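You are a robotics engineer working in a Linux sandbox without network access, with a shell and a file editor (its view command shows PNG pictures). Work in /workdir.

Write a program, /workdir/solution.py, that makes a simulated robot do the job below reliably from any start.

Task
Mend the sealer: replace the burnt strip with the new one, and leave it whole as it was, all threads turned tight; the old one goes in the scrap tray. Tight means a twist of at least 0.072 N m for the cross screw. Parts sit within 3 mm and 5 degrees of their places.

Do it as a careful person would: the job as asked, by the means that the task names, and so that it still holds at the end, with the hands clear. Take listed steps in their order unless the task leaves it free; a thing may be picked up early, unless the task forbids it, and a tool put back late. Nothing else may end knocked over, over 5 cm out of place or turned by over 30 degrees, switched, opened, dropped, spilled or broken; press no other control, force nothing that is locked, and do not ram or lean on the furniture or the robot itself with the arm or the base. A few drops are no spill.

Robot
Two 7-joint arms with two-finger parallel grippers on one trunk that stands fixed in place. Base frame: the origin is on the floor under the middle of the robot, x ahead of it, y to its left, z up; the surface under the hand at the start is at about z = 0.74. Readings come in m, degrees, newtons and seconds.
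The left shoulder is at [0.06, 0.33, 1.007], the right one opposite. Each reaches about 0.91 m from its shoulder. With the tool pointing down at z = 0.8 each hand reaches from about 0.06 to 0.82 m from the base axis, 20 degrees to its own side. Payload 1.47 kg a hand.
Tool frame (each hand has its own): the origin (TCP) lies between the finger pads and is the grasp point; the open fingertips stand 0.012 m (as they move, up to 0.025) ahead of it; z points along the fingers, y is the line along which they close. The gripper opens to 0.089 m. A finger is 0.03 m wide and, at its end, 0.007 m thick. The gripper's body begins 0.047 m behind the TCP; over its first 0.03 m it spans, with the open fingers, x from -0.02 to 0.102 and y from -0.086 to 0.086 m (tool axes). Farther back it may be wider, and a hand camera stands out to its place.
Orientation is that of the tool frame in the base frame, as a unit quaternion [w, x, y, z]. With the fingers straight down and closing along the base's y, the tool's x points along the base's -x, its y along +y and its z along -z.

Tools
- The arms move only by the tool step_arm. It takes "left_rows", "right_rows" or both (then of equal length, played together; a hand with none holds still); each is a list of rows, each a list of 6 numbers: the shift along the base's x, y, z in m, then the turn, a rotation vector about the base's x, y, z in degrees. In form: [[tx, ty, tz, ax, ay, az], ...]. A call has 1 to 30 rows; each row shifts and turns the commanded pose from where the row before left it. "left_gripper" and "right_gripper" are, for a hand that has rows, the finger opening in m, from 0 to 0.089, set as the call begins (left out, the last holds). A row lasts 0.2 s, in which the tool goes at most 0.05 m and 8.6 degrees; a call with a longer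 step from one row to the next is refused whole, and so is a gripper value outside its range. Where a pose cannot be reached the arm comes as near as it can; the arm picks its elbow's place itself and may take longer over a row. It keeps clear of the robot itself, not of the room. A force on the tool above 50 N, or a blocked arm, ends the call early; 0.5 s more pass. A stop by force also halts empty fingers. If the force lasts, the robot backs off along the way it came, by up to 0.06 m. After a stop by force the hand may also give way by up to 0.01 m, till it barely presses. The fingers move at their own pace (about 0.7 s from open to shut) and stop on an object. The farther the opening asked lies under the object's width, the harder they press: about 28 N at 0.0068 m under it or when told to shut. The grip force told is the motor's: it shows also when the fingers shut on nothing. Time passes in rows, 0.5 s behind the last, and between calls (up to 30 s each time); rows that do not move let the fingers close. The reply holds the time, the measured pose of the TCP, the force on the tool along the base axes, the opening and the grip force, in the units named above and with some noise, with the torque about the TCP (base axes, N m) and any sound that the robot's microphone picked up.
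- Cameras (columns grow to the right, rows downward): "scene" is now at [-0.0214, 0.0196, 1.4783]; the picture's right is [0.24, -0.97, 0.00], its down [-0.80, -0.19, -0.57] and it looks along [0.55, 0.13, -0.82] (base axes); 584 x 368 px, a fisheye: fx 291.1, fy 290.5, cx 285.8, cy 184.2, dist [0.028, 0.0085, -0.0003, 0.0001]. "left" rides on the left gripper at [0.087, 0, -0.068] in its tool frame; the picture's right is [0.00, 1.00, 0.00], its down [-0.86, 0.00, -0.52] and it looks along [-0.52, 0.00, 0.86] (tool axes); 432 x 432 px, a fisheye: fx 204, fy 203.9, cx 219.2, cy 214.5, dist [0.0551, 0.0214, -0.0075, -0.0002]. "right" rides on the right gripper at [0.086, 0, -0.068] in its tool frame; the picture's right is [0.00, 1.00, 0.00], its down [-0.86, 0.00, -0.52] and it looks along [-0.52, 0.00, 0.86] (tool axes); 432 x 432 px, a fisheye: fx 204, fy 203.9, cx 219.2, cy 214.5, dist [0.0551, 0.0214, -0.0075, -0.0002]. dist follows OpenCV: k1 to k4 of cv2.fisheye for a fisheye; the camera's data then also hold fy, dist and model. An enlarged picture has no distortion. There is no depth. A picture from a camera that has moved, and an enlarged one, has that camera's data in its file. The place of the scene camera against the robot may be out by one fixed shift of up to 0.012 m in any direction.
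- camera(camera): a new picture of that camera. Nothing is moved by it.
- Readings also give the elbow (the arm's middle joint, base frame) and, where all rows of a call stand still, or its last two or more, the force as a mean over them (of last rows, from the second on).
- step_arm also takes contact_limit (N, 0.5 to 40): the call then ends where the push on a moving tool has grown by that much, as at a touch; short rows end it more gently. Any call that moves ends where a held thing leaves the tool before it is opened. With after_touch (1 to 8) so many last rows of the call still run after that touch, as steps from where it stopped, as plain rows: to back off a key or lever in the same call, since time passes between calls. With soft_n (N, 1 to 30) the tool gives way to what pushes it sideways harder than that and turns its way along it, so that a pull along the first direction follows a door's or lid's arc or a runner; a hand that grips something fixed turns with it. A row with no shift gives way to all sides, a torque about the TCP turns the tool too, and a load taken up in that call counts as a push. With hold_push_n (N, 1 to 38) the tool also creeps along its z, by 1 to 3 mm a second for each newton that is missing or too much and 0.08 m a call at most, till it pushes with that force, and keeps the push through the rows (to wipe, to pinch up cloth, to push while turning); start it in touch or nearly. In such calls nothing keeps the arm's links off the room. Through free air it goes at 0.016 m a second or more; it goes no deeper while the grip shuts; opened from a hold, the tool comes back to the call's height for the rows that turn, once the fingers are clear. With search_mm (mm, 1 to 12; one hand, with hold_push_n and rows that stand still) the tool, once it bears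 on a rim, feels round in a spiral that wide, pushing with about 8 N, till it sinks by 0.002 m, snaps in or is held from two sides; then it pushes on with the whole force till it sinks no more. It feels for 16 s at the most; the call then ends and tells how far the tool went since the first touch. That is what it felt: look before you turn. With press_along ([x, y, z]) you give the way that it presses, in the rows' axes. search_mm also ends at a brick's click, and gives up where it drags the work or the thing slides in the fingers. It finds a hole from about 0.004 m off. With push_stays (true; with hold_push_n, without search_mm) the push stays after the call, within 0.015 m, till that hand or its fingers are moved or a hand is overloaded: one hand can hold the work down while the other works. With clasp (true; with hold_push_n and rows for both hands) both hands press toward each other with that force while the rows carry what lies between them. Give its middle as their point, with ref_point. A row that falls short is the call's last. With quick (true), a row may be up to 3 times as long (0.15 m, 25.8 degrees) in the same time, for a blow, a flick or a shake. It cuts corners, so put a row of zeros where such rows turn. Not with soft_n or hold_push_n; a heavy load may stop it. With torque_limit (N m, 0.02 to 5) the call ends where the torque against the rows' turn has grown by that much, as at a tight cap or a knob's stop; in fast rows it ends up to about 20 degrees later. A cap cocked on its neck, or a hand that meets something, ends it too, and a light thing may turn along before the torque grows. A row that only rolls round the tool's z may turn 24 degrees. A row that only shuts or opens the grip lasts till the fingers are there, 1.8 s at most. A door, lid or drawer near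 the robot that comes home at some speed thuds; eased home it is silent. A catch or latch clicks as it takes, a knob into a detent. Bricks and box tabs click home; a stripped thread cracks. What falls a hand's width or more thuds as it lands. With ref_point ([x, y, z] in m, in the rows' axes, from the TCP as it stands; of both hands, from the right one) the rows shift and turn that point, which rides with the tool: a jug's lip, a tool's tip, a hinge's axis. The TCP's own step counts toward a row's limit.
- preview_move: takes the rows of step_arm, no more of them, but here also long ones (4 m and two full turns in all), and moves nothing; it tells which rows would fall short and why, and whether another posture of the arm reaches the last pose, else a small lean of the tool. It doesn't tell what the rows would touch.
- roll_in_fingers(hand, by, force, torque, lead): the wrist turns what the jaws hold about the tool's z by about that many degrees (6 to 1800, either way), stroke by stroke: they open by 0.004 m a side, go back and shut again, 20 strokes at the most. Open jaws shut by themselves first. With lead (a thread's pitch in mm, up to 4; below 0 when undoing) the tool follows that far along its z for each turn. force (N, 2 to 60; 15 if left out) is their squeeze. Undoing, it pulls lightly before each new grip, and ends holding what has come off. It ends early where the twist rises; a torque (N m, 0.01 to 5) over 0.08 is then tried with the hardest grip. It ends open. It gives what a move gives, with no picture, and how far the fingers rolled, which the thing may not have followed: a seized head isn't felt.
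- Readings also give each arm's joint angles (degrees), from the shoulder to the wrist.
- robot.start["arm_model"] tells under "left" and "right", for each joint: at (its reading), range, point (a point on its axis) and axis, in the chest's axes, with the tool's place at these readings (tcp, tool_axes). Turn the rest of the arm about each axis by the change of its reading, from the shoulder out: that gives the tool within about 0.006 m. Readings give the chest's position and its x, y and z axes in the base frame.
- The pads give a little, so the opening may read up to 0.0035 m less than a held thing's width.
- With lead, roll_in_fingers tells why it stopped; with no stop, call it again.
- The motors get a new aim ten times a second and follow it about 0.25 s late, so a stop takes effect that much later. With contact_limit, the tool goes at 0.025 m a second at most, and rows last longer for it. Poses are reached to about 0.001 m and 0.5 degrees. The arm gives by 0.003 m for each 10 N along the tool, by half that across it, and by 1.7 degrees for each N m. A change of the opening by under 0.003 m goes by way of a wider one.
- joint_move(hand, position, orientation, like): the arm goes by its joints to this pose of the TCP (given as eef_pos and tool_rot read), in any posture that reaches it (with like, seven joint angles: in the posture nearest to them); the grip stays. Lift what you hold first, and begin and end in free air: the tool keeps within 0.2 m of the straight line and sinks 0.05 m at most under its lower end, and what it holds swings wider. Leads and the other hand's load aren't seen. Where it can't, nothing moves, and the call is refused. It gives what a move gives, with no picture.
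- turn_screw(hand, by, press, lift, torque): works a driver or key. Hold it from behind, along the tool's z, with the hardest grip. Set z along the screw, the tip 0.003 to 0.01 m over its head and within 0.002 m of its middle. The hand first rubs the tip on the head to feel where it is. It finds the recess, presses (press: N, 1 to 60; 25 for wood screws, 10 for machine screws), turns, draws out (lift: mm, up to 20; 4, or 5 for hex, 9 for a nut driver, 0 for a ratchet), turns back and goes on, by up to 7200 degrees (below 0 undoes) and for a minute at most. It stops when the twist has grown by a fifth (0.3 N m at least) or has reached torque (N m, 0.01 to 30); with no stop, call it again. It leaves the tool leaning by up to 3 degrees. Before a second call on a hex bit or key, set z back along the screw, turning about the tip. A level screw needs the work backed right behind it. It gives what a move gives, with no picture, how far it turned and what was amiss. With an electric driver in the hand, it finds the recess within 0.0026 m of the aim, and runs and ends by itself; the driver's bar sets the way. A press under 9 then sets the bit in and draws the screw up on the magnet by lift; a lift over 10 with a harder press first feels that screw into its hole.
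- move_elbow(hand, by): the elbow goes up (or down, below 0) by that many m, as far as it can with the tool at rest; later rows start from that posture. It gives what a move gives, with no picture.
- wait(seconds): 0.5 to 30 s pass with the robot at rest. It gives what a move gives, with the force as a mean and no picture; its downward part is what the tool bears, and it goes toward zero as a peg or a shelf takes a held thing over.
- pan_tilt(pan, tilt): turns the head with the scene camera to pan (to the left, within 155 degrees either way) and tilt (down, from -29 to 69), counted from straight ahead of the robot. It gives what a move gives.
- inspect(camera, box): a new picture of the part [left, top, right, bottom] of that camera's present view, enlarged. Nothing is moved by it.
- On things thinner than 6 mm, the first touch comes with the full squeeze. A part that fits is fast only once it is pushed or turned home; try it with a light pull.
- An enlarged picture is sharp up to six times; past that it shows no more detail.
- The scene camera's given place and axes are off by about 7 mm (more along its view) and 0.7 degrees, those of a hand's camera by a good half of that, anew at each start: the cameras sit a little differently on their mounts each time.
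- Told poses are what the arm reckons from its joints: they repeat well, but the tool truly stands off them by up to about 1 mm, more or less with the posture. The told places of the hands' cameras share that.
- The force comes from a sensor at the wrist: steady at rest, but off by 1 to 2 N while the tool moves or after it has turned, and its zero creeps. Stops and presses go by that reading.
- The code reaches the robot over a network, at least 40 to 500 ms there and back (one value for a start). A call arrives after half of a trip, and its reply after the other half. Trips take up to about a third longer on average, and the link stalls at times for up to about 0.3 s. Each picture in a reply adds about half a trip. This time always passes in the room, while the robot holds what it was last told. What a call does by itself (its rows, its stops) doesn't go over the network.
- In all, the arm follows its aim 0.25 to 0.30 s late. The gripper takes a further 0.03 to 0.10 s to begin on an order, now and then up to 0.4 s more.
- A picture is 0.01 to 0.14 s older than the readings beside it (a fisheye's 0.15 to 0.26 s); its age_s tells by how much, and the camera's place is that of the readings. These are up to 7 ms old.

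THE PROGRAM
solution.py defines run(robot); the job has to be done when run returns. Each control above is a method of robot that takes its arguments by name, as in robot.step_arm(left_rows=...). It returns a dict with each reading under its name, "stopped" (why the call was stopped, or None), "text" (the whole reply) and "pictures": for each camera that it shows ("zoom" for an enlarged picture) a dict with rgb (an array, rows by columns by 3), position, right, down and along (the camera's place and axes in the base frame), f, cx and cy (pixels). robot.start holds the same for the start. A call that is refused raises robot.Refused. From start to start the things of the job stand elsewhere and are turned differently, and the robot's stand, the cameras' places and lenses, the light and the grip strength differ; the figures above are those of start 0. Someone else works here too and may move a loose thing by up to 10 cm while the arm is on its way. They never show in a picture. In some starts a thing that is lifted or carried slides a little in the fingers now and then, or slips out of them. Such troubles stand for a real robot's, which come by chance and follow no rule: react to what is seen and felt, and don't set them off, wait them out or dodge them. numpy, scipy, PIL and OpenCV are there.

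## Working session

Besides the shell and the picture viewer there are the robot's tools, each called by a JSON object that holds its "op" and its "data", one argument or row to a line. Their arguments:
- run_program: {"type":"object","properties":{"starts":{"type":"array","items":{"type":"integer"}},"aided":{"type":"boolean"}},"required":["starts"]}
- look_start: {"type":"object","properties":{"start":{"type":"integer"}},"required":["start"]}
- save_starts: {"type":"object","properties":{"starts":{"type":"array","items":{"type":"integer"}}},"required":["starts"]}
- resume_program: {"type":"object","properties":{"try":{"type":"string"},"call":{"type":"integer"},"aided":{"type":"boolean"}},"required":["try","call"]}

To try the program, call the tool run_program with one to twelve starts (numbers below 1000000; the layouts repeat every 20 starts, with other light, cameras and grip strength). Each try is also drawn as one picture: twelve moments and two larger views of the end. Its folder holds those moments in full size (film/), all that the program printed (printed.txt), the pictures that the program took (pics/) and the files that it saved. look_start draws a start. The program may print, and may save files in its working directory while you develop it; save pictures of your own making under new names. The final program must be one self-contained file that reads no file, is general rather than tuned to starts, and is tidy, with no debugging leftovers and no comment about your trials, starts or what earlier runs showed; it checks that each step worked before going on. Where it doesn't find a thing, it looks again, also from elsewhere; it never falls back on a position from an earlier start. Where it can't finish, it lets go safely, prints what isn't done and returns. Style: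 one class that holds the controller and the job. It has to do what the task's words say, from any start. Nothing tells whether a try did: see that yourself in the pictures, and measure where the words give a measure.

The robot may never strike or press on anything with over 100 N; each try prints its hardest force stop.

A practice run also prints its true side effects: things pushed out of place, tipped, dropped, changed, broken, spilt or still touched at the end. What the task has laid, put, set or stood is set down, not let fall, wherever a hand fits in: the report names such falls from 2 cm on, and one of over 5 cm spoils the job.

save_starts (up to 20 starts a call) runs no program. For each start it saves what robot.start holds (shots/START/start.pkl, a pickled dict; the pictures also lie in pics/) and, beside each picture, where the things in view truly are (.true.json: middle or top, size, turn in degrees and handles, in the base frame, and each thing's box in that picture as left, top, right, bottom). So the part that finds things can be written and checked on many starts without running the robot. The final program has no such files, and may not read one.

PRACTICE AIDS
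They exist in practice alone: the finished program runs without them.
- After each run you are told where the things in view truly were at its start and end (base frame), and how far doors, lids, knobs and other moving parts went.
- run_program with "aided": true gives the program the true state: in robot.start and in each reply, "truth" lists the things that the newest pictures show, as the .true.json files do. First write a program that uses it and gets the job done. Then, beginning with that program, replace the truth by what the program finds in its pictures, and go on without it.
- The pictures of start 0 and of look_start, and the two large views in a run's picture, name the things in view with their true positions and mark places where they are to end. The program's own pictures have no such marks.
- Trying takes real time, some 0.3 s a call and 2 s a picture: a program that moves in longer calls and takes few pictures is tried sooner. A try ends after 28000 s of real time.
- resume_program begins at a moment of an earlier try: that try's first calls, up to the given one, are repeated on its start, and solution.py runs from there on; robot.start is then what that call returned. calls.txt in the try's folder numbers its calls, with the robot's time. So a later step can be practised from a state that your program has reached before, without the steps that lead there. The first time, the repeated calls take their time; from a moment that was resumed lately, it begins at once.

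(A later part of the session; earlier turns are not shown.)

{"op": "run_program", "data": {
  "starts": [41,42,43,44,45,46,47,48,49,53,55,58],
  "aided": true
}}

```text
start 41: the program ran to its end; ended at 134 s after 185 calls; force stops 0; side effects: none; picture: runs/015_start41/film.png
truly, at the start (base frame, m): new strip middle [0.272, 0.35, 0.764], turned -90.0 degrees; strip cover middle [0.402, 0.08, 0.82], turned -90.0 degrees; sealer arm middle [0.402, 0.077, 0.851], turned -90.0 degrees; hinge pin middle [0.395, 0.232, 0.846], turned -90.0 degrees; sealer scrap top [0.48, -0.255, 0.756], turned -90.0 degrees; sealer body middle [0.4, 0.08, 0.805], turned -90.0 degrees; leaflet middle [0.635, 0.25, 0.885], turned -90.0 degrees; cross screwdriver middle [0.262, -0.22, 0.767], turned 90.0 degrees; sealer board middle [0.467, 0.05, 0.754], turned -90.0 degrees; scrap tray middle [0.48, -0.255, 0.762], turned -90.0 degrees
truly, at the end (base frame, m): new strip middle [0.472, 0.36, 0.756], turned -90.0 degrees; strip cover middle [0.402, 0.08, 0.82], turned -90.0 degrees; sealer arm middle [0.293, 0.077, 0.773], turned -90.0 degrees; hinge pin middle [0.402, 0.367, 0.761], turned -90.0 degrees; sealer scrap top [0.48, -0.255, 0.756], turned -90.0 degrees; leaflet middle [0.635, 0.25, 0.885], turned -90.0 degrees; sealer body middle [0.401, 0.08, 0.805], turned -90.0 degrees; cross screwdriver middle [0.263, -0.22, 0.767], turned 90.0 degrees; scrap tray middle [0.48, -0.255, 0.762], turned -90.0 degrees; sealer board middle [0.467, 0.05, 0.754], turned -90.0 degrees

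start 42: the program ran to its end; ended at 191 s after 185 calls; force stops 0; side effects: none; picture: runs/015_start42/film.png
truly, at the start (base frame, m): new strip middle [0.322, 0.3, 0.764], turned -90.0 degrees; strip cover middle [0.452, 0.03, 0.82], turned -90.0 degrees; sealer arm middle [0.452, 0.027, 0.851], turned -90.0 degrees; hinge pin middle [0.445, 0.182, 0.846], turned -90.0 degrees; sealer scrap top [0.53, -0.305, 0.756], turned -90.0 degrees; sealer body middle [0.451, 0.03, 0.805], turned -90.0 degrees; cross screwdriver middle [0.312, -0.27, 0.767], turned 90.0 degrees; sealer board middle [0.517, 0.0, 0.754], turned -90.0 degrees; scrap tray middle [0.53, -0.305, 0.762], turned -90.0 degrees; leaflet middle [0.685, 0.2, 0.885], turned -90.0 degrees
truly, at the end (base frame, m): new strip middle [0.522, 0.31, 0.756], turned -90.0 degrees; strip cover middle [0.452, 0.03, 0.82], turned -90.0 degrees; sealer arm middle [0.343, 0.028, 0.773], turned -90.0 degrees; hinge pin middle [0.451, 0.31, 0.761], turned -90.0 degrees; sealer scrap top [0.53, -0.305, 0.756], turned -90.0 degrees; leaflet middle [0.685, 0.2, 0.885], turned -90.0 degrees; cross screwdriver middle [0.312, -0.27, 0.767], turned 91.0 degrees; sealer body middle [0.451, 0.03, 0.805], turned -90.0 degrees; scrap tray middle [0.53, -0.305, 0.762], turned -90.0 degrees; sealer board middle [0.517, 0.0, 0.754], turned -90.0 degrees

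start 43: the program ran to its end; ended at 145 s after 185 calls; force stops 0; side effects: none; picture: runs/015_start43/film.png
truly, at the start (base frame, m): new strip middle [0.272, 0.25, 0.764], turned -90.0 degrees; strip cover middle [0.402, -0.02, 0.82], turned -90.0 degrees; sealer arm middle [0.402, -0.023, 0.851], turned -90.0 degrees; hinge pin middle [0.395, 0.132, 0.846], turned -90.0 degrees; sealer scrap top [0.48, -0.355, 0.756], turned -90.0 degrees; leaflet middle [0.635, 0.15, 0.885], turned -90.0 degrees; sealer body middle [0.4, -0.02, 0.805], turned -90.0 degrees; sealer board middle [0.467, -0.05, 0.754], turned -90.0 degrees; cross screwdriver middle [0.262, -0.32, 0.767], turned 90.0 degrees; scrap tray middle [0.48, -0.355, 0.762], turned -90.0 degrees
truly, at the end (base frame, m): new strip middle [0.473, 0.259, 0.756], turned -90.0 degrees; strip cover middle [0.402, -0.02, 0.82], turned -90.0 degrees; sealer arm middle [0.294, -0.022, 0.773], turned -90.0 degrees; hinge pin middle [0.401, 0.274, 0.761], turned -90.0 degrees; cross screw middle [0.402, -0.138, 0.813], turned -90.0 degrees; sealer scrap top [0.48, -0.355, 0.756], turned -90.0 degrees; cross screwdriver middle [0.262, -0.32, 0.767], turned 90.0 degrees; leaflet middle [0.635, 0.15, 0.885], turned -90.0 degrees; scrap tray middle [0.48, -0.355, 0.762], turned -90.0 degrees; sealer body middle [0.401, -0.02, 0.805], turned -90.0 degrees; sealer board middle [0.467, -0.05, 0.754], turned -90.0 degrees

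start 44: the program ran to its end; ended at 132 s after 185 calls; force stops 0; side effects: none; picture: runs/015_start44/film.png
truly, at the start (base frame, m): new strip middle [0.272, 0.3, 0.764], turned -90.0 degrees; strip cover middle [0.402, 0.03, 0.82], turned -90.0 degrees; sealer arm middle [0.402, 0.027, 0.851], turned -90.0 degrees; hinge pin middle [0.395, 0.182, 0.846], turned -90.0 degrees; sealer scrap top [0.48, -0.305, 0.756], turned -90.0 degrees; sealer body middle [0.401, 0.03, 0.805], turned -90.0 degrees; leaflet middle [0.635, 0.2, 0.885], turned -90.0 degrees; sealer board middle [0.467, 0.0, 0.754], turned -90.0 degrees; cross screwdriver middle [0.262, -0.27, 0.767], turned 90.0 degrees; scrap tray middle [0.48, -0.305, 0.762], turned -90.0 degrees
truly, at the end (base frame, m): new strip middle [0.472, 0.311, 0.756], turned -90.0 degrees; strip cover middle [0.402, 0.03, 0.82], turned -90.0 degrees; sealer arm middle [0.292, 0.027, 0.773], turned -90.0 degrees; hinge pin middle [0.403, 0.319, 0.761], turned -90.0 degrees; sealer scrap top [0.48, -0.305, 0.756], turned -90.0 degrees; leaflet middle [0.635, 0.2, 0.885], turned -90.0 degrees; cross screwdriver middle [0.262, -0.27, 0.767], turned 91.0 degrees; scrap tray middle [0.48, -0.305, 0.762], turned -90.0 degrees; sealer body middle [0.401, 0.03, 0.805], turned -90.0 degrees; sealer board middle [0.467, 0.0, 0.754], turned -90.0 degrees

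start 45: the program ran to its end; ended at 158 s after 199 calls; force stops 0; side effects: none; picture: runs/015_start45/film.png
truly, at the start (base frame, m): new strip middle [0.272, 0.25, 0.764], turned -90.0 degrees; strip cover middle [0.402, -0.02, 0.82], turned -90.0 degrees; sealer arm middle [0.402, -0.023, 0.851], turned -90.0 degrees; hinge pin middle [0.395, 0.132, 0.846], turned -90.0 degrees; sealer scrap top [0.48, -0.355, 0.756], turned -90.0 degrees; sealer body middle [0.4, -0.02, 0.805], turned -90.0 degrees; leaflet middle [0.635, 0.15, 0.885], turned -90.0 degrees; sealer board middle [0.467, -0.05, 0.754], turned -90.0 degrees; cross screwdriver middle [0.262, -0.32, 0.767], turned 90.0 degrees
truly, at the end (base frame, m): new strip middle [0.472, 0.26, 0.756], turned -90.0 degrees; strip cover middle [0.402, -0.02, 0.82], turned -90.0 degrees; sealer arm middle [0.292, -0.024, 0.773], turned -90.0 degrees; hinge pin middle [0.359, 0.315, 0.761], turned -133.0 degrees; cross screw middle [0.402, -0.138, 0.813], turned -90.0 degrees; sealer scrap top [0.48, -0.355, 0.756], turned -90.0 degrees; cross screwdriver middle [0.261, -0.321, 0.767], turned 90.0 degrees; scrap tray middle [0.48, -0.355, 0.762], turned -90.0 degrees; leaflet middle [0.635, 0.15, 0.885], turned -90.0 degrees; sealer body middle [0.401, -0.02, 0.805], turned -90.0 degrees

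start 46: the program ran to its end; ended at 168 s after 185 calls; force stops 0; side effects: none; picture: runs/015_start46/film.png
truly, at the start (base frame, m): new strip middle [0.322, 0.3, 0.764], turned -90.0 degrees; strip cover middle [0.452, 0.03, 0.82], turned -90.0 degrees; sealer arm middle [0.452, 0.027, 0.851], turned -90.0 degrees; hinge pin middle [0.445, 0.182, 0.846], turned -90.0 degrees; sealer scrap top [0.53, -0.305, 0.756], turned -90.0 degrees; sealer body middle [0.451, 0.03, 0.805], turned -90.0 degrees; cross screwdriver middle [0.312, -0.27, 0.767], turned 90.0 degrees; sealer board middle [0.517, 0.0, 0.754], turned -90.0 degrees; scrap tray middle [0.53, -0.305, 0.762], turned -90.0 degrees; leaflet middle [0.685, 0.2, 0.885], turned -90.0 degrees
truly, at the end (base frame, m): new strip middle [0.522, 0.311, 0.756], turned -90.0 degrees; strip cover middle [0.452, 0.03, 0.82], turned -90.0 degrees; sealer arm middle [0.34, 0.027, 0.773], turned -90.0 degrees; hinge pin middle [0.452, 0.322, 0.761], turned -91.0 degrees; sealer scrap top [0.53, -0.305, 0.756], turned -90.0 degrees; leaflet middle [0.685, 0.2, 0.885], turned -90.0 degrees; cross screwdriver middle [0.31, -0.27, 0.767], turned 90.0 degrees; sealer body middle [0.451, 0.03, 0.805], turned -90.0 degrees; scrap tray middle [0.53, -0.305, 0.762], turned -90.0 degrees; sealer board middle [0.517, 0.0, 0.754], turned -90.0 degrees

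start 47: the program ran to its end; ended at 155 s after 185 calls; force stops 0; side effects: none; picture: runs/015_start47/film.png
truly, at the start (base frame, m): new strip middle [0.272, 0.4, 0.764], turned -90.0 degrees; strip cover middle [0.402, 0.13, 0.82], turned -90.0 degrees; sealer arm middle [0.402, 0.127, 0.851], turned -90.0 degrees; hinge pin middle [0.395, 0.282, 0.846], turned -90.0 degrees; sealer scrap top [0.48, -0.205, 0.756], turned -90.0 degrees; sealer body middle [0.401, 0.13, 0.805], turned -90.0 degrees; sealer board middle [0.467, 0.1, 0.754], turned -90.0 degrees; leaflet middle [0.635, 0.3, 0.885], turned -90.0 degrees; scrap tray middle [0.48, -0.205, 0.762], turned -90.0 degrees; cross screwdriver middle [0.262, -0.17, 0.767], turned 90.0 degrees
truly, at the end (base frame, m): new strip middle [0.472, 0.409, 0.756], turned -90.0 degrees; strip cover middle [0.402, 0.13, 0.82], turned -90.0 degrees; sealer arm middle [0.292, 0.128, 0.773], turned -90.0 degrees; hinge pin middle [0.402, 0.428, 0.761], turned -91.0 degrees; sealer scrap top [0.48, -0.205, 0.756], turned -90.0 degrees; leaflet middle [0.635, 0.3, 0.885], turned -90.0 degrees; sealer body middle [0.401, 0.13, 0.805], turned -90.0 degrees; scrap tray middle [0.48, -0.205, 0.762], turned -90.0 degrees; cross screwdriver middle [0.261, -0.171, 0.767], turned 90.0 degrees; sealer board middle [0.467, 0.1, 0.754], turned -90.0 degrees

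start 48: the program ran to its end; ended at 163 s after 192 calls; force stops 0; side effects: none; picture: runs/015_start48/film.png
truly, at the start (base frame, m): new strip middle [0.272, 0.4, 0.764], turned -90.0 degrees; strip cover middle [0.402, 0.13, 0.82], turned -90.0 degrees; sealer arm middle [0.402, 0.127, 0.851], turned -90.0 degrees; hinge pin middle [0.395, 0.282, 0.846], turned -90.0 degrees; sealer scrap top [0.48, -0.205, 0.756], turned -90.0 degrees; sealer body middle [0.401, 0.13, 0.805], turned -90.0 degrees; leaflet middle [0.635, 0.3, 0.885], turned -90.0 degrees; sealer board middle [0.467, 0.1, 0.754], turned -90.0 degrees; cross screwdriver middle [0.262, -0.17, 0.767], turned 90.0 degrees; scrap tray middle [0.48, -0.205, 0.762], turned -90.0 degrees
truly, at the end (base frame, m): new strip middle [0.471, 0.411, 0.756], turned -90.0 degrees; strip cover middle [0.402, 0.13, 0.82], turned -90.0 degrees; sealer arm middle [0.273, 0.152, 0.773], turned -90.0 degrees; hinge pin middle [0.4, 0.418, 0.761], turned -90.0 degrees; sealer scrap top [0.48, -0.205, 0.756], turned -90.0 degrees; leaflet middle [0.635, 0.3, 0.885], turned -90.0 degrees; sealer body middle [0.401, 0.13, 0.805], turned -90.0 degrees; scrap tray middle [0.48, -0.205, 0.762], turned -90.0 degrees; cross screwdriver middle [0.262, -0.171, 0.767], turned 90.0 degrees; sealer board middle [0.467, 0.1, 0.754], turned -90.0 degrees

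start 49: the program ran to its end; ended at 167 s after 185 calls; force stops 0; side effects: none; picture: runs/015_start49/film.png
truly, at the start (base frame, m): new strip middle [0.272, 0.25, 0.764], turned -90.0 degrees; strip cover middle [0.402, -0.02, 0.82], turned -90.0 degrees; sealer arm middle [0.402, -0.023, 0.851], turned -90.0 degrees; hinge pin middle [0.395, 0.132, 0.846], turned -90.0 degrees; sealer scrap top [0.48, -0.355, 0.756], turned -90.0 degrees; sealer body middle [0.4, -0.02, 0.805], turned -90.0 degrees; scrap tray middle [0.48, -0.355, 0.762], turned -90.0 degrees; cross screwdriver middle [0.262, -0.32, 0.767], turned 90.0 degrees; sealer board middle [0.467, -0.05, 0.754], turned -90.0 degrees; leaflet middle [0.635, 0.15, 0.885], turned -90.0 degrees
truly, at the end (base frame, m): new strip middle [0.472, 0.26, 0.756], turned -90.0 degrees; strip cover middle [0.402, -0.02, 0.82], turned -90.0 degrees; sealer arm middle [0.293, -0.022, 0.773], turned -90.0 degrees; hinge pin middle [0.404, 0.266, 0.761], turned -90.0 degrees; cross screw middle [0.402, -0.138, 0.813], turned -90.0 degrees; sealer scrap top [0.48, -0.355, 0.756], turned -90.0 degrees; cross screwdriver middle [0.263, -0.318, 0.767], turned 89.0 degrees; leaflet middle [0.635, 0.15, 0.885], turned -90.0 degrees; scrap tray middle [0.48, -0.355, 0.762], turned -90.0 degrees; sealer body middle [0.401, -0.02, 0.805], turned -90.0 degrees; sealer board middle [0.467, -0.05, 0.754], turned -90.0 degrees

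start 53: the program ran to its end; ended at 187 s after 185 calls; force stops 0; side effects: none; picture: runs/015_start53/film.png
truly, at the start (base frame, m): new strip middle [0.322, 0.35, 0.764], turned -90.0 degrees; strip cover middle [0.452, 0.08, 0.82], turned -90.0 degrees; sealer arm middle [0.452, 0.077, 0.851], turned -90.0 degrees; hinge pin middle [0.445, 0.232, 0.846], turned -90.0 degrees; sealer scrap top [0.53, -0.255, 0.756], turned -90.0 degrees; sealer body middle [0.451, 0.08, 0.805], turned -90.0 degrees; cross screwdriver middle [0.312, -0.22, 0.767], turned 90.0 degrees; leaflet middle [0.685, 0.25, 0.885], turned -90.0 degrees; scrap tray middle [0.53, -0.255, 0.762], turned -90.0 degrees; sealer board middle [0.517, 0.05, 0.754], turned -90.0 degrees
truly, at the end (base frame, m): new strip middle [0.522, 0.36, 0.756], turned -90.0 degrees; strip cover middle [0.452, 0.08, 0.82], turned -90.0 degrees; sealer arm middle [0.34, 0.078, 0.773], turned -90.0 degrees; hinge pin middle [0.574, 0.388, 0.771], turned -39.0 degrees; cross screw middle [0.452, 0.198, 0.813], turned -90.0 degrees; sealer scrap top [0.53, -0.255, 0.756], turned -90.0 degrees; leaflet middle [0.685, 0.25, 0.885], turned -90.0 degrees; cross screwdriver middle [0.31, -0.221, 0.767], turned 91.0 degrees; sealer body middle [0.451, 0.08, 0.805], turned -90.0 degrees; scrap tray middle [0.53, -0.255, 0.762], turned -90.0 degrees; sealer board middle [0.517, 0.05, 0.754], turned -90.0 degrees

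start 55: the program ran to its end; ended at 153 s after 185 calls; force stops 0; side effects: none; picture: runs/015_start55/film.png
truly, at the start (base frame, m): new strip middle [0.372, 0.25, 0.764], turned -90.0 degrees; strip cover middle [0.502, -0.02, 0.82], turned -90.0 degrees; sealer arm middle [0.502, -0.023, 0.851], turned -90.0 degrees; hinge pin middle [0.495, 0.132, 0.846], turned -90.0 degrees; sealer scrap top [0.58, -0.355, 0.756], turned -90.0 degrees; cross screwdriver middle [0.362, -0.32, 0.767], turned 90.0 degrees; sealer body middle [0.5, -0.02, 0.805], turned -90.0 degrees; sealer board middle [0.567, -0.05, 0.754], turned -90.0 degrees; scrap tray middle [0.58, -0.355, 0.762], turned -90.0 degrees
truly, at the end (base frame, m): new strip middle [0.572, 0.259, 0.756], turned -90.0 degrees; strip cover middle [0.502, -0.02, 0.82], turned -90.0 degrees; sealer arm middle [0.391, -0.024, 0.773], turned -90.0 degrees; hinge pin middle [0.502, 0.271, 0.761], turned -90.0 degrees; cross screw middle [0.502, -0.138, 0.813], turned -90.0 degrees; sealer scrap top [0.58, -0.355, 0.756], turned -90.0 degrees; cross screwdriver middle [0.361, -0.32, 0.767], turned 90.0 degrees; leaflet middle [0.735, 0.15, 0.885], turned -90.0 degrees; sealer body middle [0.5, -0.02, 0.805], turned -90.0 degrees; scrap tray middle [0.58, -0.355, 0.762], turned -90.0 degrees; sealer board middle [0.567, -0.05, 0.754], turned -90.0 degrees

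start 58: the program ran to its end; ended at 177 s after 185 calls; force stops 0; side effects: none; picture: runs/015_start58/film.png
truly, at the start (base frame, m): new strip middle [0.372, 0.25, 0.764], turned -90.0 degrees; strip cover middle [0.502, -0.02, 0.82], turned -90.0 degrees; sealer arm middle [0.502, -0.023, 0.851], turned -90.0 degrees; hinge pin middle [0.495, 0.132, 0.846], turned -90.0 degrees; sealer scrap top [0.58, -0.355, 0.756], turned -90.0 degrees; sealer body middle [0.5, -0.02, 0.805], turned -90.0 degrees; cross screwdriver middle [0.362, -0.32, 0.767], turned 90.0 degrees; sealer board middle [0.567, -0.05, 0.754], turned -90.0 degrees; scrap tray middle [0.58, -0.355, 0.762], turned -90.0 degrees
truly, at the end (base frame, m): new strip middle [0.572, 0.261, 0.756], turned -90.0 degrees; strip cover middle [0.502, -0.02, 0.82], turned -90.0 degrees; sealer arm middle [0.394, -0.022, 0.773], turned -90.0 degrees; hinge pin middle [0.503, 0.268, 0.761], turned -90.0 degrees; cross screw middle [0.502, -0.138, 0.813], turned -90.0 degrees; sealer scrap top [0.58, -0.355, 0.756], turned -90.0 degrees; cross screwdriver middle [0.361, -0.32, 0.767], turned 90.0 degrees; leaflet middle [0.735, 0.15, 0.885], turned -90.0 degrees; sealer body middle [0.501, -0.02, 0.805], turned -90.0 degrees; scrap tray middle [0.58, -0.355, 0.762], turned -90.0 degrees; sealer board middle [0.567, -0.05, 0.754], turned -90.0 degrees
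```

```bash
cd /workdir; for d in runs/015_*; do echo $d; grep -v "^grip\|^    put" $d/log.txt | cut -c1-230 | head -9; done
```

```text
runs/015_start41
MOVED hinge pin hinge pin left t 24.3 [0.402, 0.37, 0.761] -> [0.402 0.366 0.761] -90.0 -90.0 L [0.3724 0.3706 0.9696] R [ 0.3817 -0.2453  1.0951]
runs/015_start42
MOVED hinge pin hinge pin left t 32.9 [0.452, 0.32, 0.761] -> [0.452 0.312 0.761] -90.0 -90.0 L [0.4218 0.3197 0.9706] R [ 0.3679 -0.294   1.0943]
runs/015_start43
MOVED hinge pin hinge pin left t 24.9 [0.402, 0.271, 0.761] -> [0.402 0.274 0.761] -90.0 -90.0 L [0.3712 0.2693 0.9702] R [ 0.363  -0.3049  1.1228]
SLIDE new strip new strip lowered t 61.3 [-1.8 -0.9 -1.2] yaw -90.0 tilt 0 open 0.016 [0.472 0.26  0.798]
runs/015_start44
runs/015_start45
MOVED hinge pin hinge pin left t 24.7 [0.403, 0.269, 0.761] -> [0.403 0.272 0.761] -90.0 -90.0 L [0.3719 0.2697 0.9695] R [ 0.3405 -0.3511  1.1586]
MOVED hinge pin hinge pin near t 130.4 [0.403, 0.272, 0.761] -> [0.389 0.292 0.759] -90.0 -92.0 L [0.3733 0.272  0.8286] R [ 0.3607 -0.3999  1.0503]
MOVED hinge pin hinge pin near t 130.4 [0.389, 0.292, 0.759] -> [0.36  0.315 0.76 ] -92.0 -135.0 L [0.3733 0.272  0.8286] R [ 0.3607 -0.3999  1.0503]
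runs/015_start46
MOVED hinge pin hinge pin left t 28.7 [0.452, 0.32, 0.761] -> [0.453 0.323 0.761] -90.0 -91.0 L [0.4217 0.3195 0.97  ] R [ 0.4408 -0.3021  1.0509]
SLIDE cross screwdriver cross screwdriver down t 104.1 [-0.3  1.2 -1.5] yaw 90.0 tilt 4 open 0.0328 [ 0.311 -0.27   0.768]
runs/015_start47
MOVED hinge pin hinge pin left t 26.7 [0.402, 0.42, 0.761] -> [0.402 0.423 0.761] -90.0 -90.0 L [0.3715 0.4191 0.9698] R [ 0.4626 -0.1718  1.0693]
MOVED hinge pin hinge pin left t 154.3 [0.402, 0.423, 0.761] -> [0.402 0.428 0.761] -91.0 -91.0 L [0.3719 0.4227 0.9698] R [ 0.3612 -0.3992  1.05  ]
runs/015_start48
MOVED hinge pin hinge pin left t 26.8 [0.402, 0.42, 0.761] -> [0.402 0.417 0.761] -90.0 -90.0 L [0.372  0.4188 0.9698] R [ 0.3908 -0.1886  1.0859]
MOVED sealer arm sealer arm near t 115.4 [0.292, 0.127, 0.773] -> [0.273 0.151 0.773] -90.0 -90.0 L [0.2922 0.1098 0.8358] R [ 0.361  -0.3994  1.05  ]
runs/015_start49
MOVED hinge pin hinge pin left t 28.9 [0.403, 0.27, 0.761] -> [0.403 0.273 0.761] -90.0 -90.0 L [0.3723 0.2699 0.9708] R [ 0.4132 -0.3668  1.0642]
SLIDE sealer arm sealer arm down t 137.9 [ 1.  -1.2 -1.1] yaw -90.0 tilt 0 open 0.026 [ 0.293 -0.022  0.774]
MOVED hinge pin hinge pin left t 166.2 [0.404, 0.273, 0.761] -> [0.404 0.266 0.761] -90.0 -90.0 L [0.3736 0.2735 0.97  ] R [ 0.3603 -0.4002  1.0506]
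runs/015_start53
   text hinge pin carried ['heard: thud', 'stopped in row 4 (left hand): the held thing left the tool; the commanded pose is now the measured one']
SLIDE hinge pin hinge pin carried t 23.2 [-118.4   17.7  140.2] yaw -74.0 tilt 112 open 0.0 [0.573 0.388 0.771]
   text hinge pin lowered ['stopped in row 1 (left hand): the held thing left the tool; the commanded pose is now the measured one']
SLIDE hinge pin hinge pin down t 30.2 [  0.7  -0.9 -54.3] yaw -74.0 tilt 112 open 0.0 [0.573 0.388 0.771]
runs/015_start55
SLIDE cross screwdriver cross screwdriver down t 95.5 [-0.2 -0.4 -2.3] yaw 90.0 tilt 1 open 0.0331 [ 0.361 -0.321  0.768]
runs/015_start58
MOVED hinge pin hinge pin left t 30.7 [0.502, 0.27, 0.762] -> [0.502 0.267 0.761] -91.0 -90.0 L [0.4717 0.2697 0.9703] R [ 0.4234 -0.3474  1.0703]
SLIDE sealer arm sealer arm lowered t 144.8 [ 0.  -1.9 35.3] yaw -90.0 tilt 0 open 0.0 [ 0.394 -0.022  0.773]
   text sealer arm down ['stopped in row 1 (left hand): the held thing left the tool; the commanded pose is now the measured one']
```

```bash
cd /workdir && ls && cat vis.py
```

```text
devlib.py
dv.py
kin.py
mont.py
pics
run.sh
runs
shots
solution.py
start0
v
vis.py
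import cv2
import numpy as np
from scipy.spatial.transform import Rotation

MM = 0.001


# ---------------------------------------------------------------- poses (4 x 4 matrices)

def shift(x=0.0, y=0.0, z=0.0):
    pose = np.eye(4)
    pose[:3, 3] = x, y, z
    return pose


def turn(x=0.0, y=0.0, z=0.0):
    """A turn by a rotation vector in degrees."""
    pose = np.eye(4)
    pose[:3, :3] = Rotation.from_rotvec([x, y, z], degrees=True).as_matrix()
    return pose


def inv(pose):
    back = np.eye(4)
    back[:3, :3] = pose[:3, :3].T
    back[:3, 3] = -pose[:3, :3].T @ pose[:3, 3]
    return back


def nudge(pose, by):
    """The pose shifted (mm) and turned (degrees) in its own axes."""
    return pose @ shift(*np.multiply(by[:3], MM)) @ turn(*by[3:])


def apply(pose, points):
    return np.asarray(points, float) @ pose[:3, :3].T + pose[:3, 3]


def rotvec(pose):
    return Rotation.from_matrix(pose[:3, :3]).as_rotvec(degrees=True)


def apart(pose, other):
    """Where the other pose lies in the first one's axes, in mm and degrees."""
    step = inv(pose) @ other
    return np.r_[step[:3, 3] / MM, rotvec(step)]


def unit(v):
    return v / np.maximum(np.linalg.norm(v, axis=-1, keepdims=True), 1e-12)


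def heading(pose):
    """How far the pose is turned about the vertical, in degrees, going by its y axis."""
    return np.degrees(np.arctan2(-pose[0, 1], pose[1, 1]))


# ---------------------------------------------------------------- shapes (sizes in mm)
# A shape is a list of solids, which hide what lies behind them, and a table of points on its edges.
# A row of the table holds: the point, the edge's direction, the normals of the two faces that meet
# there, the edge's rounding, and +-1 for the two flanks of a rod.

EYE = np.eye(3)


def edge(start, end, first, second, rounding=0.0, flank=0):
    start, end = np.array(start, float), np.array(end, float)
    length = np.linalg.norm(end - start)
    count = int(np.clip(length / 1.5, 3, 12 + length / 8))
    points = start + np.outer((np.arange(count) + 1.0) / (count + 1), end - start)
    rest = np.r_[unit(end - start), first, second, rounding * MM, flank]
    return np.hstack([points * MM, np.tile(rest, (count, 1))])


def rim(middle, axis, radius, side, rounding=0.0, hollow=False):
    """The round edge at the end of a rod or a hole."""
    angles = np.linspace(0, 2 * np.pi, int(np.clip(6 * radius, 20, 40)), endpoint=False)
    out = np.outer(np.cos(angles), EYE[(axis + 1) % 3]) + np.outer(np.sin(angles), EYE[(axis + 2) % 3])
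    face = np.tile(side * EYE[axis], (len(out), 1))
    points = np.add(middle, out * (radius - rounding) - face * rounding) * MM
    rest = np.tile([rounding * MM, 0], (len(out), 1))
    return np.hstack([points, np.cross(EYE[axis], out), face, face if hollow else out, rest])


def block(x, y, z, rounding=0.0, without=""):
    """A box; 'without' names faces or edges that do not show, such as "z-" or "x+y-"."""
    span, edges = np.array([x, y, z], float), []
    for a in range(3):
        b, c = sorted({0, 1, 2} - {a})
        for i, j in ((0, 0), (0, 1), (1, 0), (1, 1)):
            names = "xyz"[b] + "-+"[i], "xyz"[c] + "-+"[j]
            if not {names[0], names[1], names[0] + names[1]} & set(without.split()):
                first, second = (2 * i - 1) * EYE[b], (2 * j - 1) * EYE[c]
                corner = span[b, i] * EYE[b] + span[c, j] * EYE[c] - rounding * (first + second)
                edges.append(edge(corner + (span[a, 0] + rounding) * EYE[a],
                                  corner + (span[a, 1] - rounding) * EYE[a], first, second, rounding))
    return [(span * MM, None)], edges


def rod(axis, middle, radius, ends, rounding=0.0, rims=(0, 1), flanks=True):
    """A cylinder along one of the axes, through the given point."""
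    tips = [np.where(EYE[axis] > 0, end, middle) for end in ends]
    edges = [rim(tips[i], axis, radius, 2 * i - 1, rounding) for i in rims]
    if flanks:
        edges += [edge(*tips, np.zeros(3), np.zeros(3), radius, flank) for flank in (-1, 1)]
    across = radius * (1 - EYE[axis])
    return [(np.array([tips[0] - across, tips[1] + across]).T * MM, axis)], edges


def hole(middle, axis, radius, side):
    return [], [rim(middle, axis, radius, side, hollow=True)]


def line(start, end, face=(0, 0, 1)):
    return [], [edge(start, end, face, face)]


def bulk(x, y, z):
    """A box that only hides things."""
    return [(np.array([x, y, z], float) * MM, None)], []


def shape(*pieces):
    edges = [rows for piece in pieces for rows in piece[1]]
    return {"solids": [solid for piece in pieces for solid in piece[0]],
            "edges": np.vstack(edges) if edges else np.zeros((0, 14)),
            "ids": np.concatenate([np.full(len(rows), i) for i, rows in enumerate(edges)] or [[]])}


def hidden(points, eye, solids, margin):
    """Which of the points are hidden from the eye by solids that have grown by the margin."""
    rays = eye - points
    rays[np.abs(rays) < 1e-9] = 1e-9
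    result = np.zeros(len(points), bool)
    for span, axis in solids:
        low, high = (span[:, 0] - margin - points) / rays, (span[:, 1] + margin - points) / rays
        enter, leave = np.minimum(low, high).max(1), np.maximum(low, high).min(1)
        if axis is not None:
            flat = 1 - EYE[axis]
            p, d = (points - span.mean(1)) * flat, rays * flat
            radius = (span[axis - 1, 1] - span[axis - 1, 0]) / 2 + margin
            a, b = (d * d).sum(1), (p * d).sum(1)
            root = np.sqrt(np.maximum(b * b - a * ((p * p).sum(1) - radius ** 2), 0))
            enter, leave = np.maximum(enter, (-b - root) / a), np.minimum(leave, (-b + root) / a)
        result |= np.maximum(enter, 0) < np.minimum(leave, 1)
    return result


def outline(form, eye):
    """The edge points of a shape that show from the eye (in the shape's axes), and their rows."""
    rows = form["edges"]
    base, along, first, second = rows[:, 0:3], rows[:, 3:6], rows[:, 6:9], rows[:, 9:12]
    rounding, flank = rows[:, 12:13], rows[:, 13:14]
    sight = unit(eye - base)
    faces = ((sight * first).sum(1) > 0.03).astype(int) + ((sight * second).sum(1) > 0.03)
    across, bisector = unit(np.cross(along, sight)), unit(first + second)
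    side = np.where(flank != 0, flank, np.sign((across * bisector).sum(1, keepdims=True)))
    points = base + rounding * np.where((faces == 2)[:, None], bisector, side * across)
    shows = (flank[:, 0] != 0) | (faces == 1) | ((faces == 2) & (rounding[:, 0] < 1.1 * MM))
    shows &= ~hidden(points, eye, form["solids"], -0.3 * MM)
    return points[shows], np.flatnonzero(shows)


# ---------------------------------------------------------------- pictures

def project(view, points):
    """Pixels of points that are given in the camera's axes."""
    lens, depth = view["lens"], points[..., 2:]
    if lens.get("model") != "fisheye":
        return points[..., :2] / np.maximum(depth, 1e-3) * lens["f"] + (lens["cx"], lens["cy"])
    off = np.linalg.norm(points[..., :2], axis=-1, keepdims=True)
    angle = np.arctan2(off, depth)
    bent = angle * np.polyval([*lens["dist"][::-1], 1], angle ** 2)
    return points[..., :2] * bent / np.maximum(off, 1e-9) * (lens["f"], lens["fy"]) + (lens["cx"], lens["cy"])


def sample(image, pixels):
    grid = pixels.reshape(-1, pixels.shape[-2], 2).astype(np.float32)
    values = cv2.remap(image, grid, None, cv2.INTER_LINEAR, borderMode=cv2.BORDER_REPLICATE)
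    return values.reshape(*pixels.shape[:-1], -1)


def inside(view, pixels, margin=3):
    rows, columns = view["image"].shape[:2]
    result = (pixels > margin).all(-1) & (pixels < (columns - 1 - margin, rows - 1 - margin)).all(-1)
    if view["lens"].get("model") == "fisheye":
        middle = view["lens"]["cx"], view["lens"]["cy"]
        result &= np.linalg.norm(pixels - middle, axis=-1) < 1.1 * view["lens"]["f"]
    return result


def make_view(picture):
    told = np.eye(4)
    told[:3, :3] = Rotation.from_matrix(np.array([picture[k] for k in ("right", "down", "along")]).T).as_matrix()
    told[:3, 3] = picture["position"]
    image = cv2.GaussianBlur(np.asarray(picture["rgb"], np.float32), (0, 0), 0.8)
    return {"told": told, "image": image, "lens": {k: v for k, v in picture.items() if k != "rgb"}}


def expected_edges(view, form, seen, covers):
    """Where a shape's edges should show: points, pixels, normals, pixels per mm and table rows.

    'seen' is the shape's pose in the camera's axes; 'covers' lists (shape, such a pose, margin).
    """
    points, rows = outline(form, inv(seen)[:3, 3])
    near = apply(seen, points)
    pixels = project(view, near)
    keep = inside(view, pixels) & (near[:, 2] > 0.01)
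    for other, pose, margin in covers:
        back = inv(pose)
        keep &= ~hidden(apply(back, near), back[:3, 3], other["solids"], margin)
    points, rows, near, pixels = points[keep], rows[keep], near[keep], pixels[keep]
    along = form["edges"][rows, 3:6] @ seen[:3, :3].T
    normals = unit(project(view, near + 1e-4 * along) - pixels)[:, ::-1] * (1, -1)
    moved = project(view, near + 1e-4 * unit(np.cross(along, near))) - pixels
    return points, pixels, normals, np.abs((moved * normals).sum(1)) * 10, rows


def find_edges(view, pixels, normals, reach):
    """For each pixel: how far along its normal the likeliest edge within reach lies, and how clear it is."""
    steps = np.arange(-np.ceil(reach.max()) - 2, np.ceil(reach.max()) + 2.1, 0.5)
    tangents = normals[:, ::-1] * (1, -1)
    profile = sum(sample(view["image"], (pixels + k * tangents)[:, None] + steps[:, None] * normals[:, None])
                  for k in (-1.5, 0, 1.5)) / 3
    slope = np.linalg.norm(profile[:, 4:] - profile[:, :-4], axis=2) / 2
    slope *= 150 / (profile[:, 2:-2].mean(2) + 50)
    left, middle, right, steps = slope[:, :-2], slope[:, 1:-1], slope[:, 2:], steps[3:-3]
    peak = (middle >= left) & (middle > right) & (np.abs(steps) <= reach[:, None])
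    merit = peak * np.sqrt(middle) * np.exp(-(steps / reach[:, None]) ** 2)
    best = np.arange(len(pixels)), merit.argmax(1)
    bend = np.minimum(left[best] - 2 * middle[best] + right[best], -1e-6)
    offsets = steps[best[1]] + np.clip(0.25 * (left[best] - right[best]) / bend, -0.25, 0.25)
    strength = middle[best] * peak[best]
    return offsets, strength ** 2 / (strength ** 2 + 4.0 ** 2)


def adjust(terms, doubt, reaches=(2.5, 1.5, 1.0, 0.6, 0.4)):
    """Finds the numbers for which shapes best match the edges in pictures.

    A term is (view, shape, place, covers); place(numbers) is the shape's pose in the camera's axes.
    'doubt' tells how far each number may lie from zero. Returns the numbers, the share of edge
    points that were found where they should be, and the numbers' remaining doubt.
    """
    doubt = np.array(doubt, float)
    free, numbers = np.flatnonzero(doubt > 0), np.zeros(len(doubt))
    share, normal = 0.0, np.diag(doubt[free] ** -2.0)
    for reach in reaches:
        slopes, gaps, clear, widths = [], [], [], []
        for view, form, place, covers in terms:
            points, pixels, normals, scale, _ = expected_edges(view, form, place(numbers), covers)
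            if len(points) < 3:
                continue
            width = np.maximum(reach * scale, 1.5 + reach)
            offsets, clearness = find_edges(view, pixels, normals, width)
            moved = [project(view, apply(place(numbers + 0.01 * np.eye(len(doubt))[k]), points)) for k in free]
            noise = np.hypot(0.4, 0.12 * scale)
            slopes.append(((np.array(moved) - pixels) * normals).sum(2).T / 0.01 / noise[:, None])
            gaps.append(offsets / noise)
            widths.append(width / noise)
            clear.append(clearness)
        if not slopes:
            break
        slopes, gaps, clear, widths = map(np.concatenate, (slopes, gaps, clear, widths))
        step = np.zeros(len(free))
        for _ in range(6):
            weights = 0.2 * clear / (1 + ((gaps - slopes @ step) / (0.4 * widths)) ** 2) ** 2
            normal = slopes.T @ (slopes * weights[:, None]) + np.diag(doubt[free] ** -2.0)
            step = np.linalg.solve(normal, slopes.T @ (weights * gaps) - numbers[free] / doubt[free] ** 2)
        numbers[free] += step
        share = float(np.mean((clear > 0.3) & (np.abs(gaps - slopes @ step) < 2.0)))
    left = np.zeros(len(doubt))
    left[free] = np.sqrt(np.diag(np.linalg.inv(normal)))
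    return numbers, share, left


def grain(view, blur):
    """Per pixel, the doubled direction of the edge there, as a vector of length 0 to 1."""
    if "grain" not in view:
        level = 150 / (view["image"].mean(2, keepdims=True) + 50) / 8
        gx, gy = (cv2.Sobel(view["image"], cv2.CV_32F, dx, 1 - dx) * level for dx in (1, 0))
        total = (gx * gx + gy * gy).sum(2) + 6.0 ** 2
        view["grain"] = np.dstack([(gx * gx - gy * gy).sum(2) / total, 2 * (gx * gy).sum(2) / total])
    return cv2.GaussianBlur(view["grain"], (0, 0), blur) if blur > 0.5 else view["grain"]


def scan(terms, shifts, tolerance):
    """Scores shifts of a shape (rows of mm, in its own axes) by how well its edges then match.

    A term is (view, shape, its pose in the camera's axes, covers).
    """
    total, count = np.zeros(len(shifts)), 0
    for view, form, seen, covers in terms:
        points, _, normals, scale, _ = expected_edges(view, form, seen, covers)
        if len(points) < 3:
            continue
        every = slice(None, None, 1 + len(points) // 250)
        points, (nx, ny) = points[every], normals[every].T
        pixels = project(view, apply(seen, points + shifts[:, None] * MM))
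        found = sample(grain(view, 0.4 * tolerance * np.median(scale)), pixels)
        match = found[..., 0] * (nx * nx - ny * ny) + found[..., 1] * 2 * nx * ny
        total += (match * inside(view, pixels)).sum(1)
        count += len(points)
    return total / max(count, 20)
```

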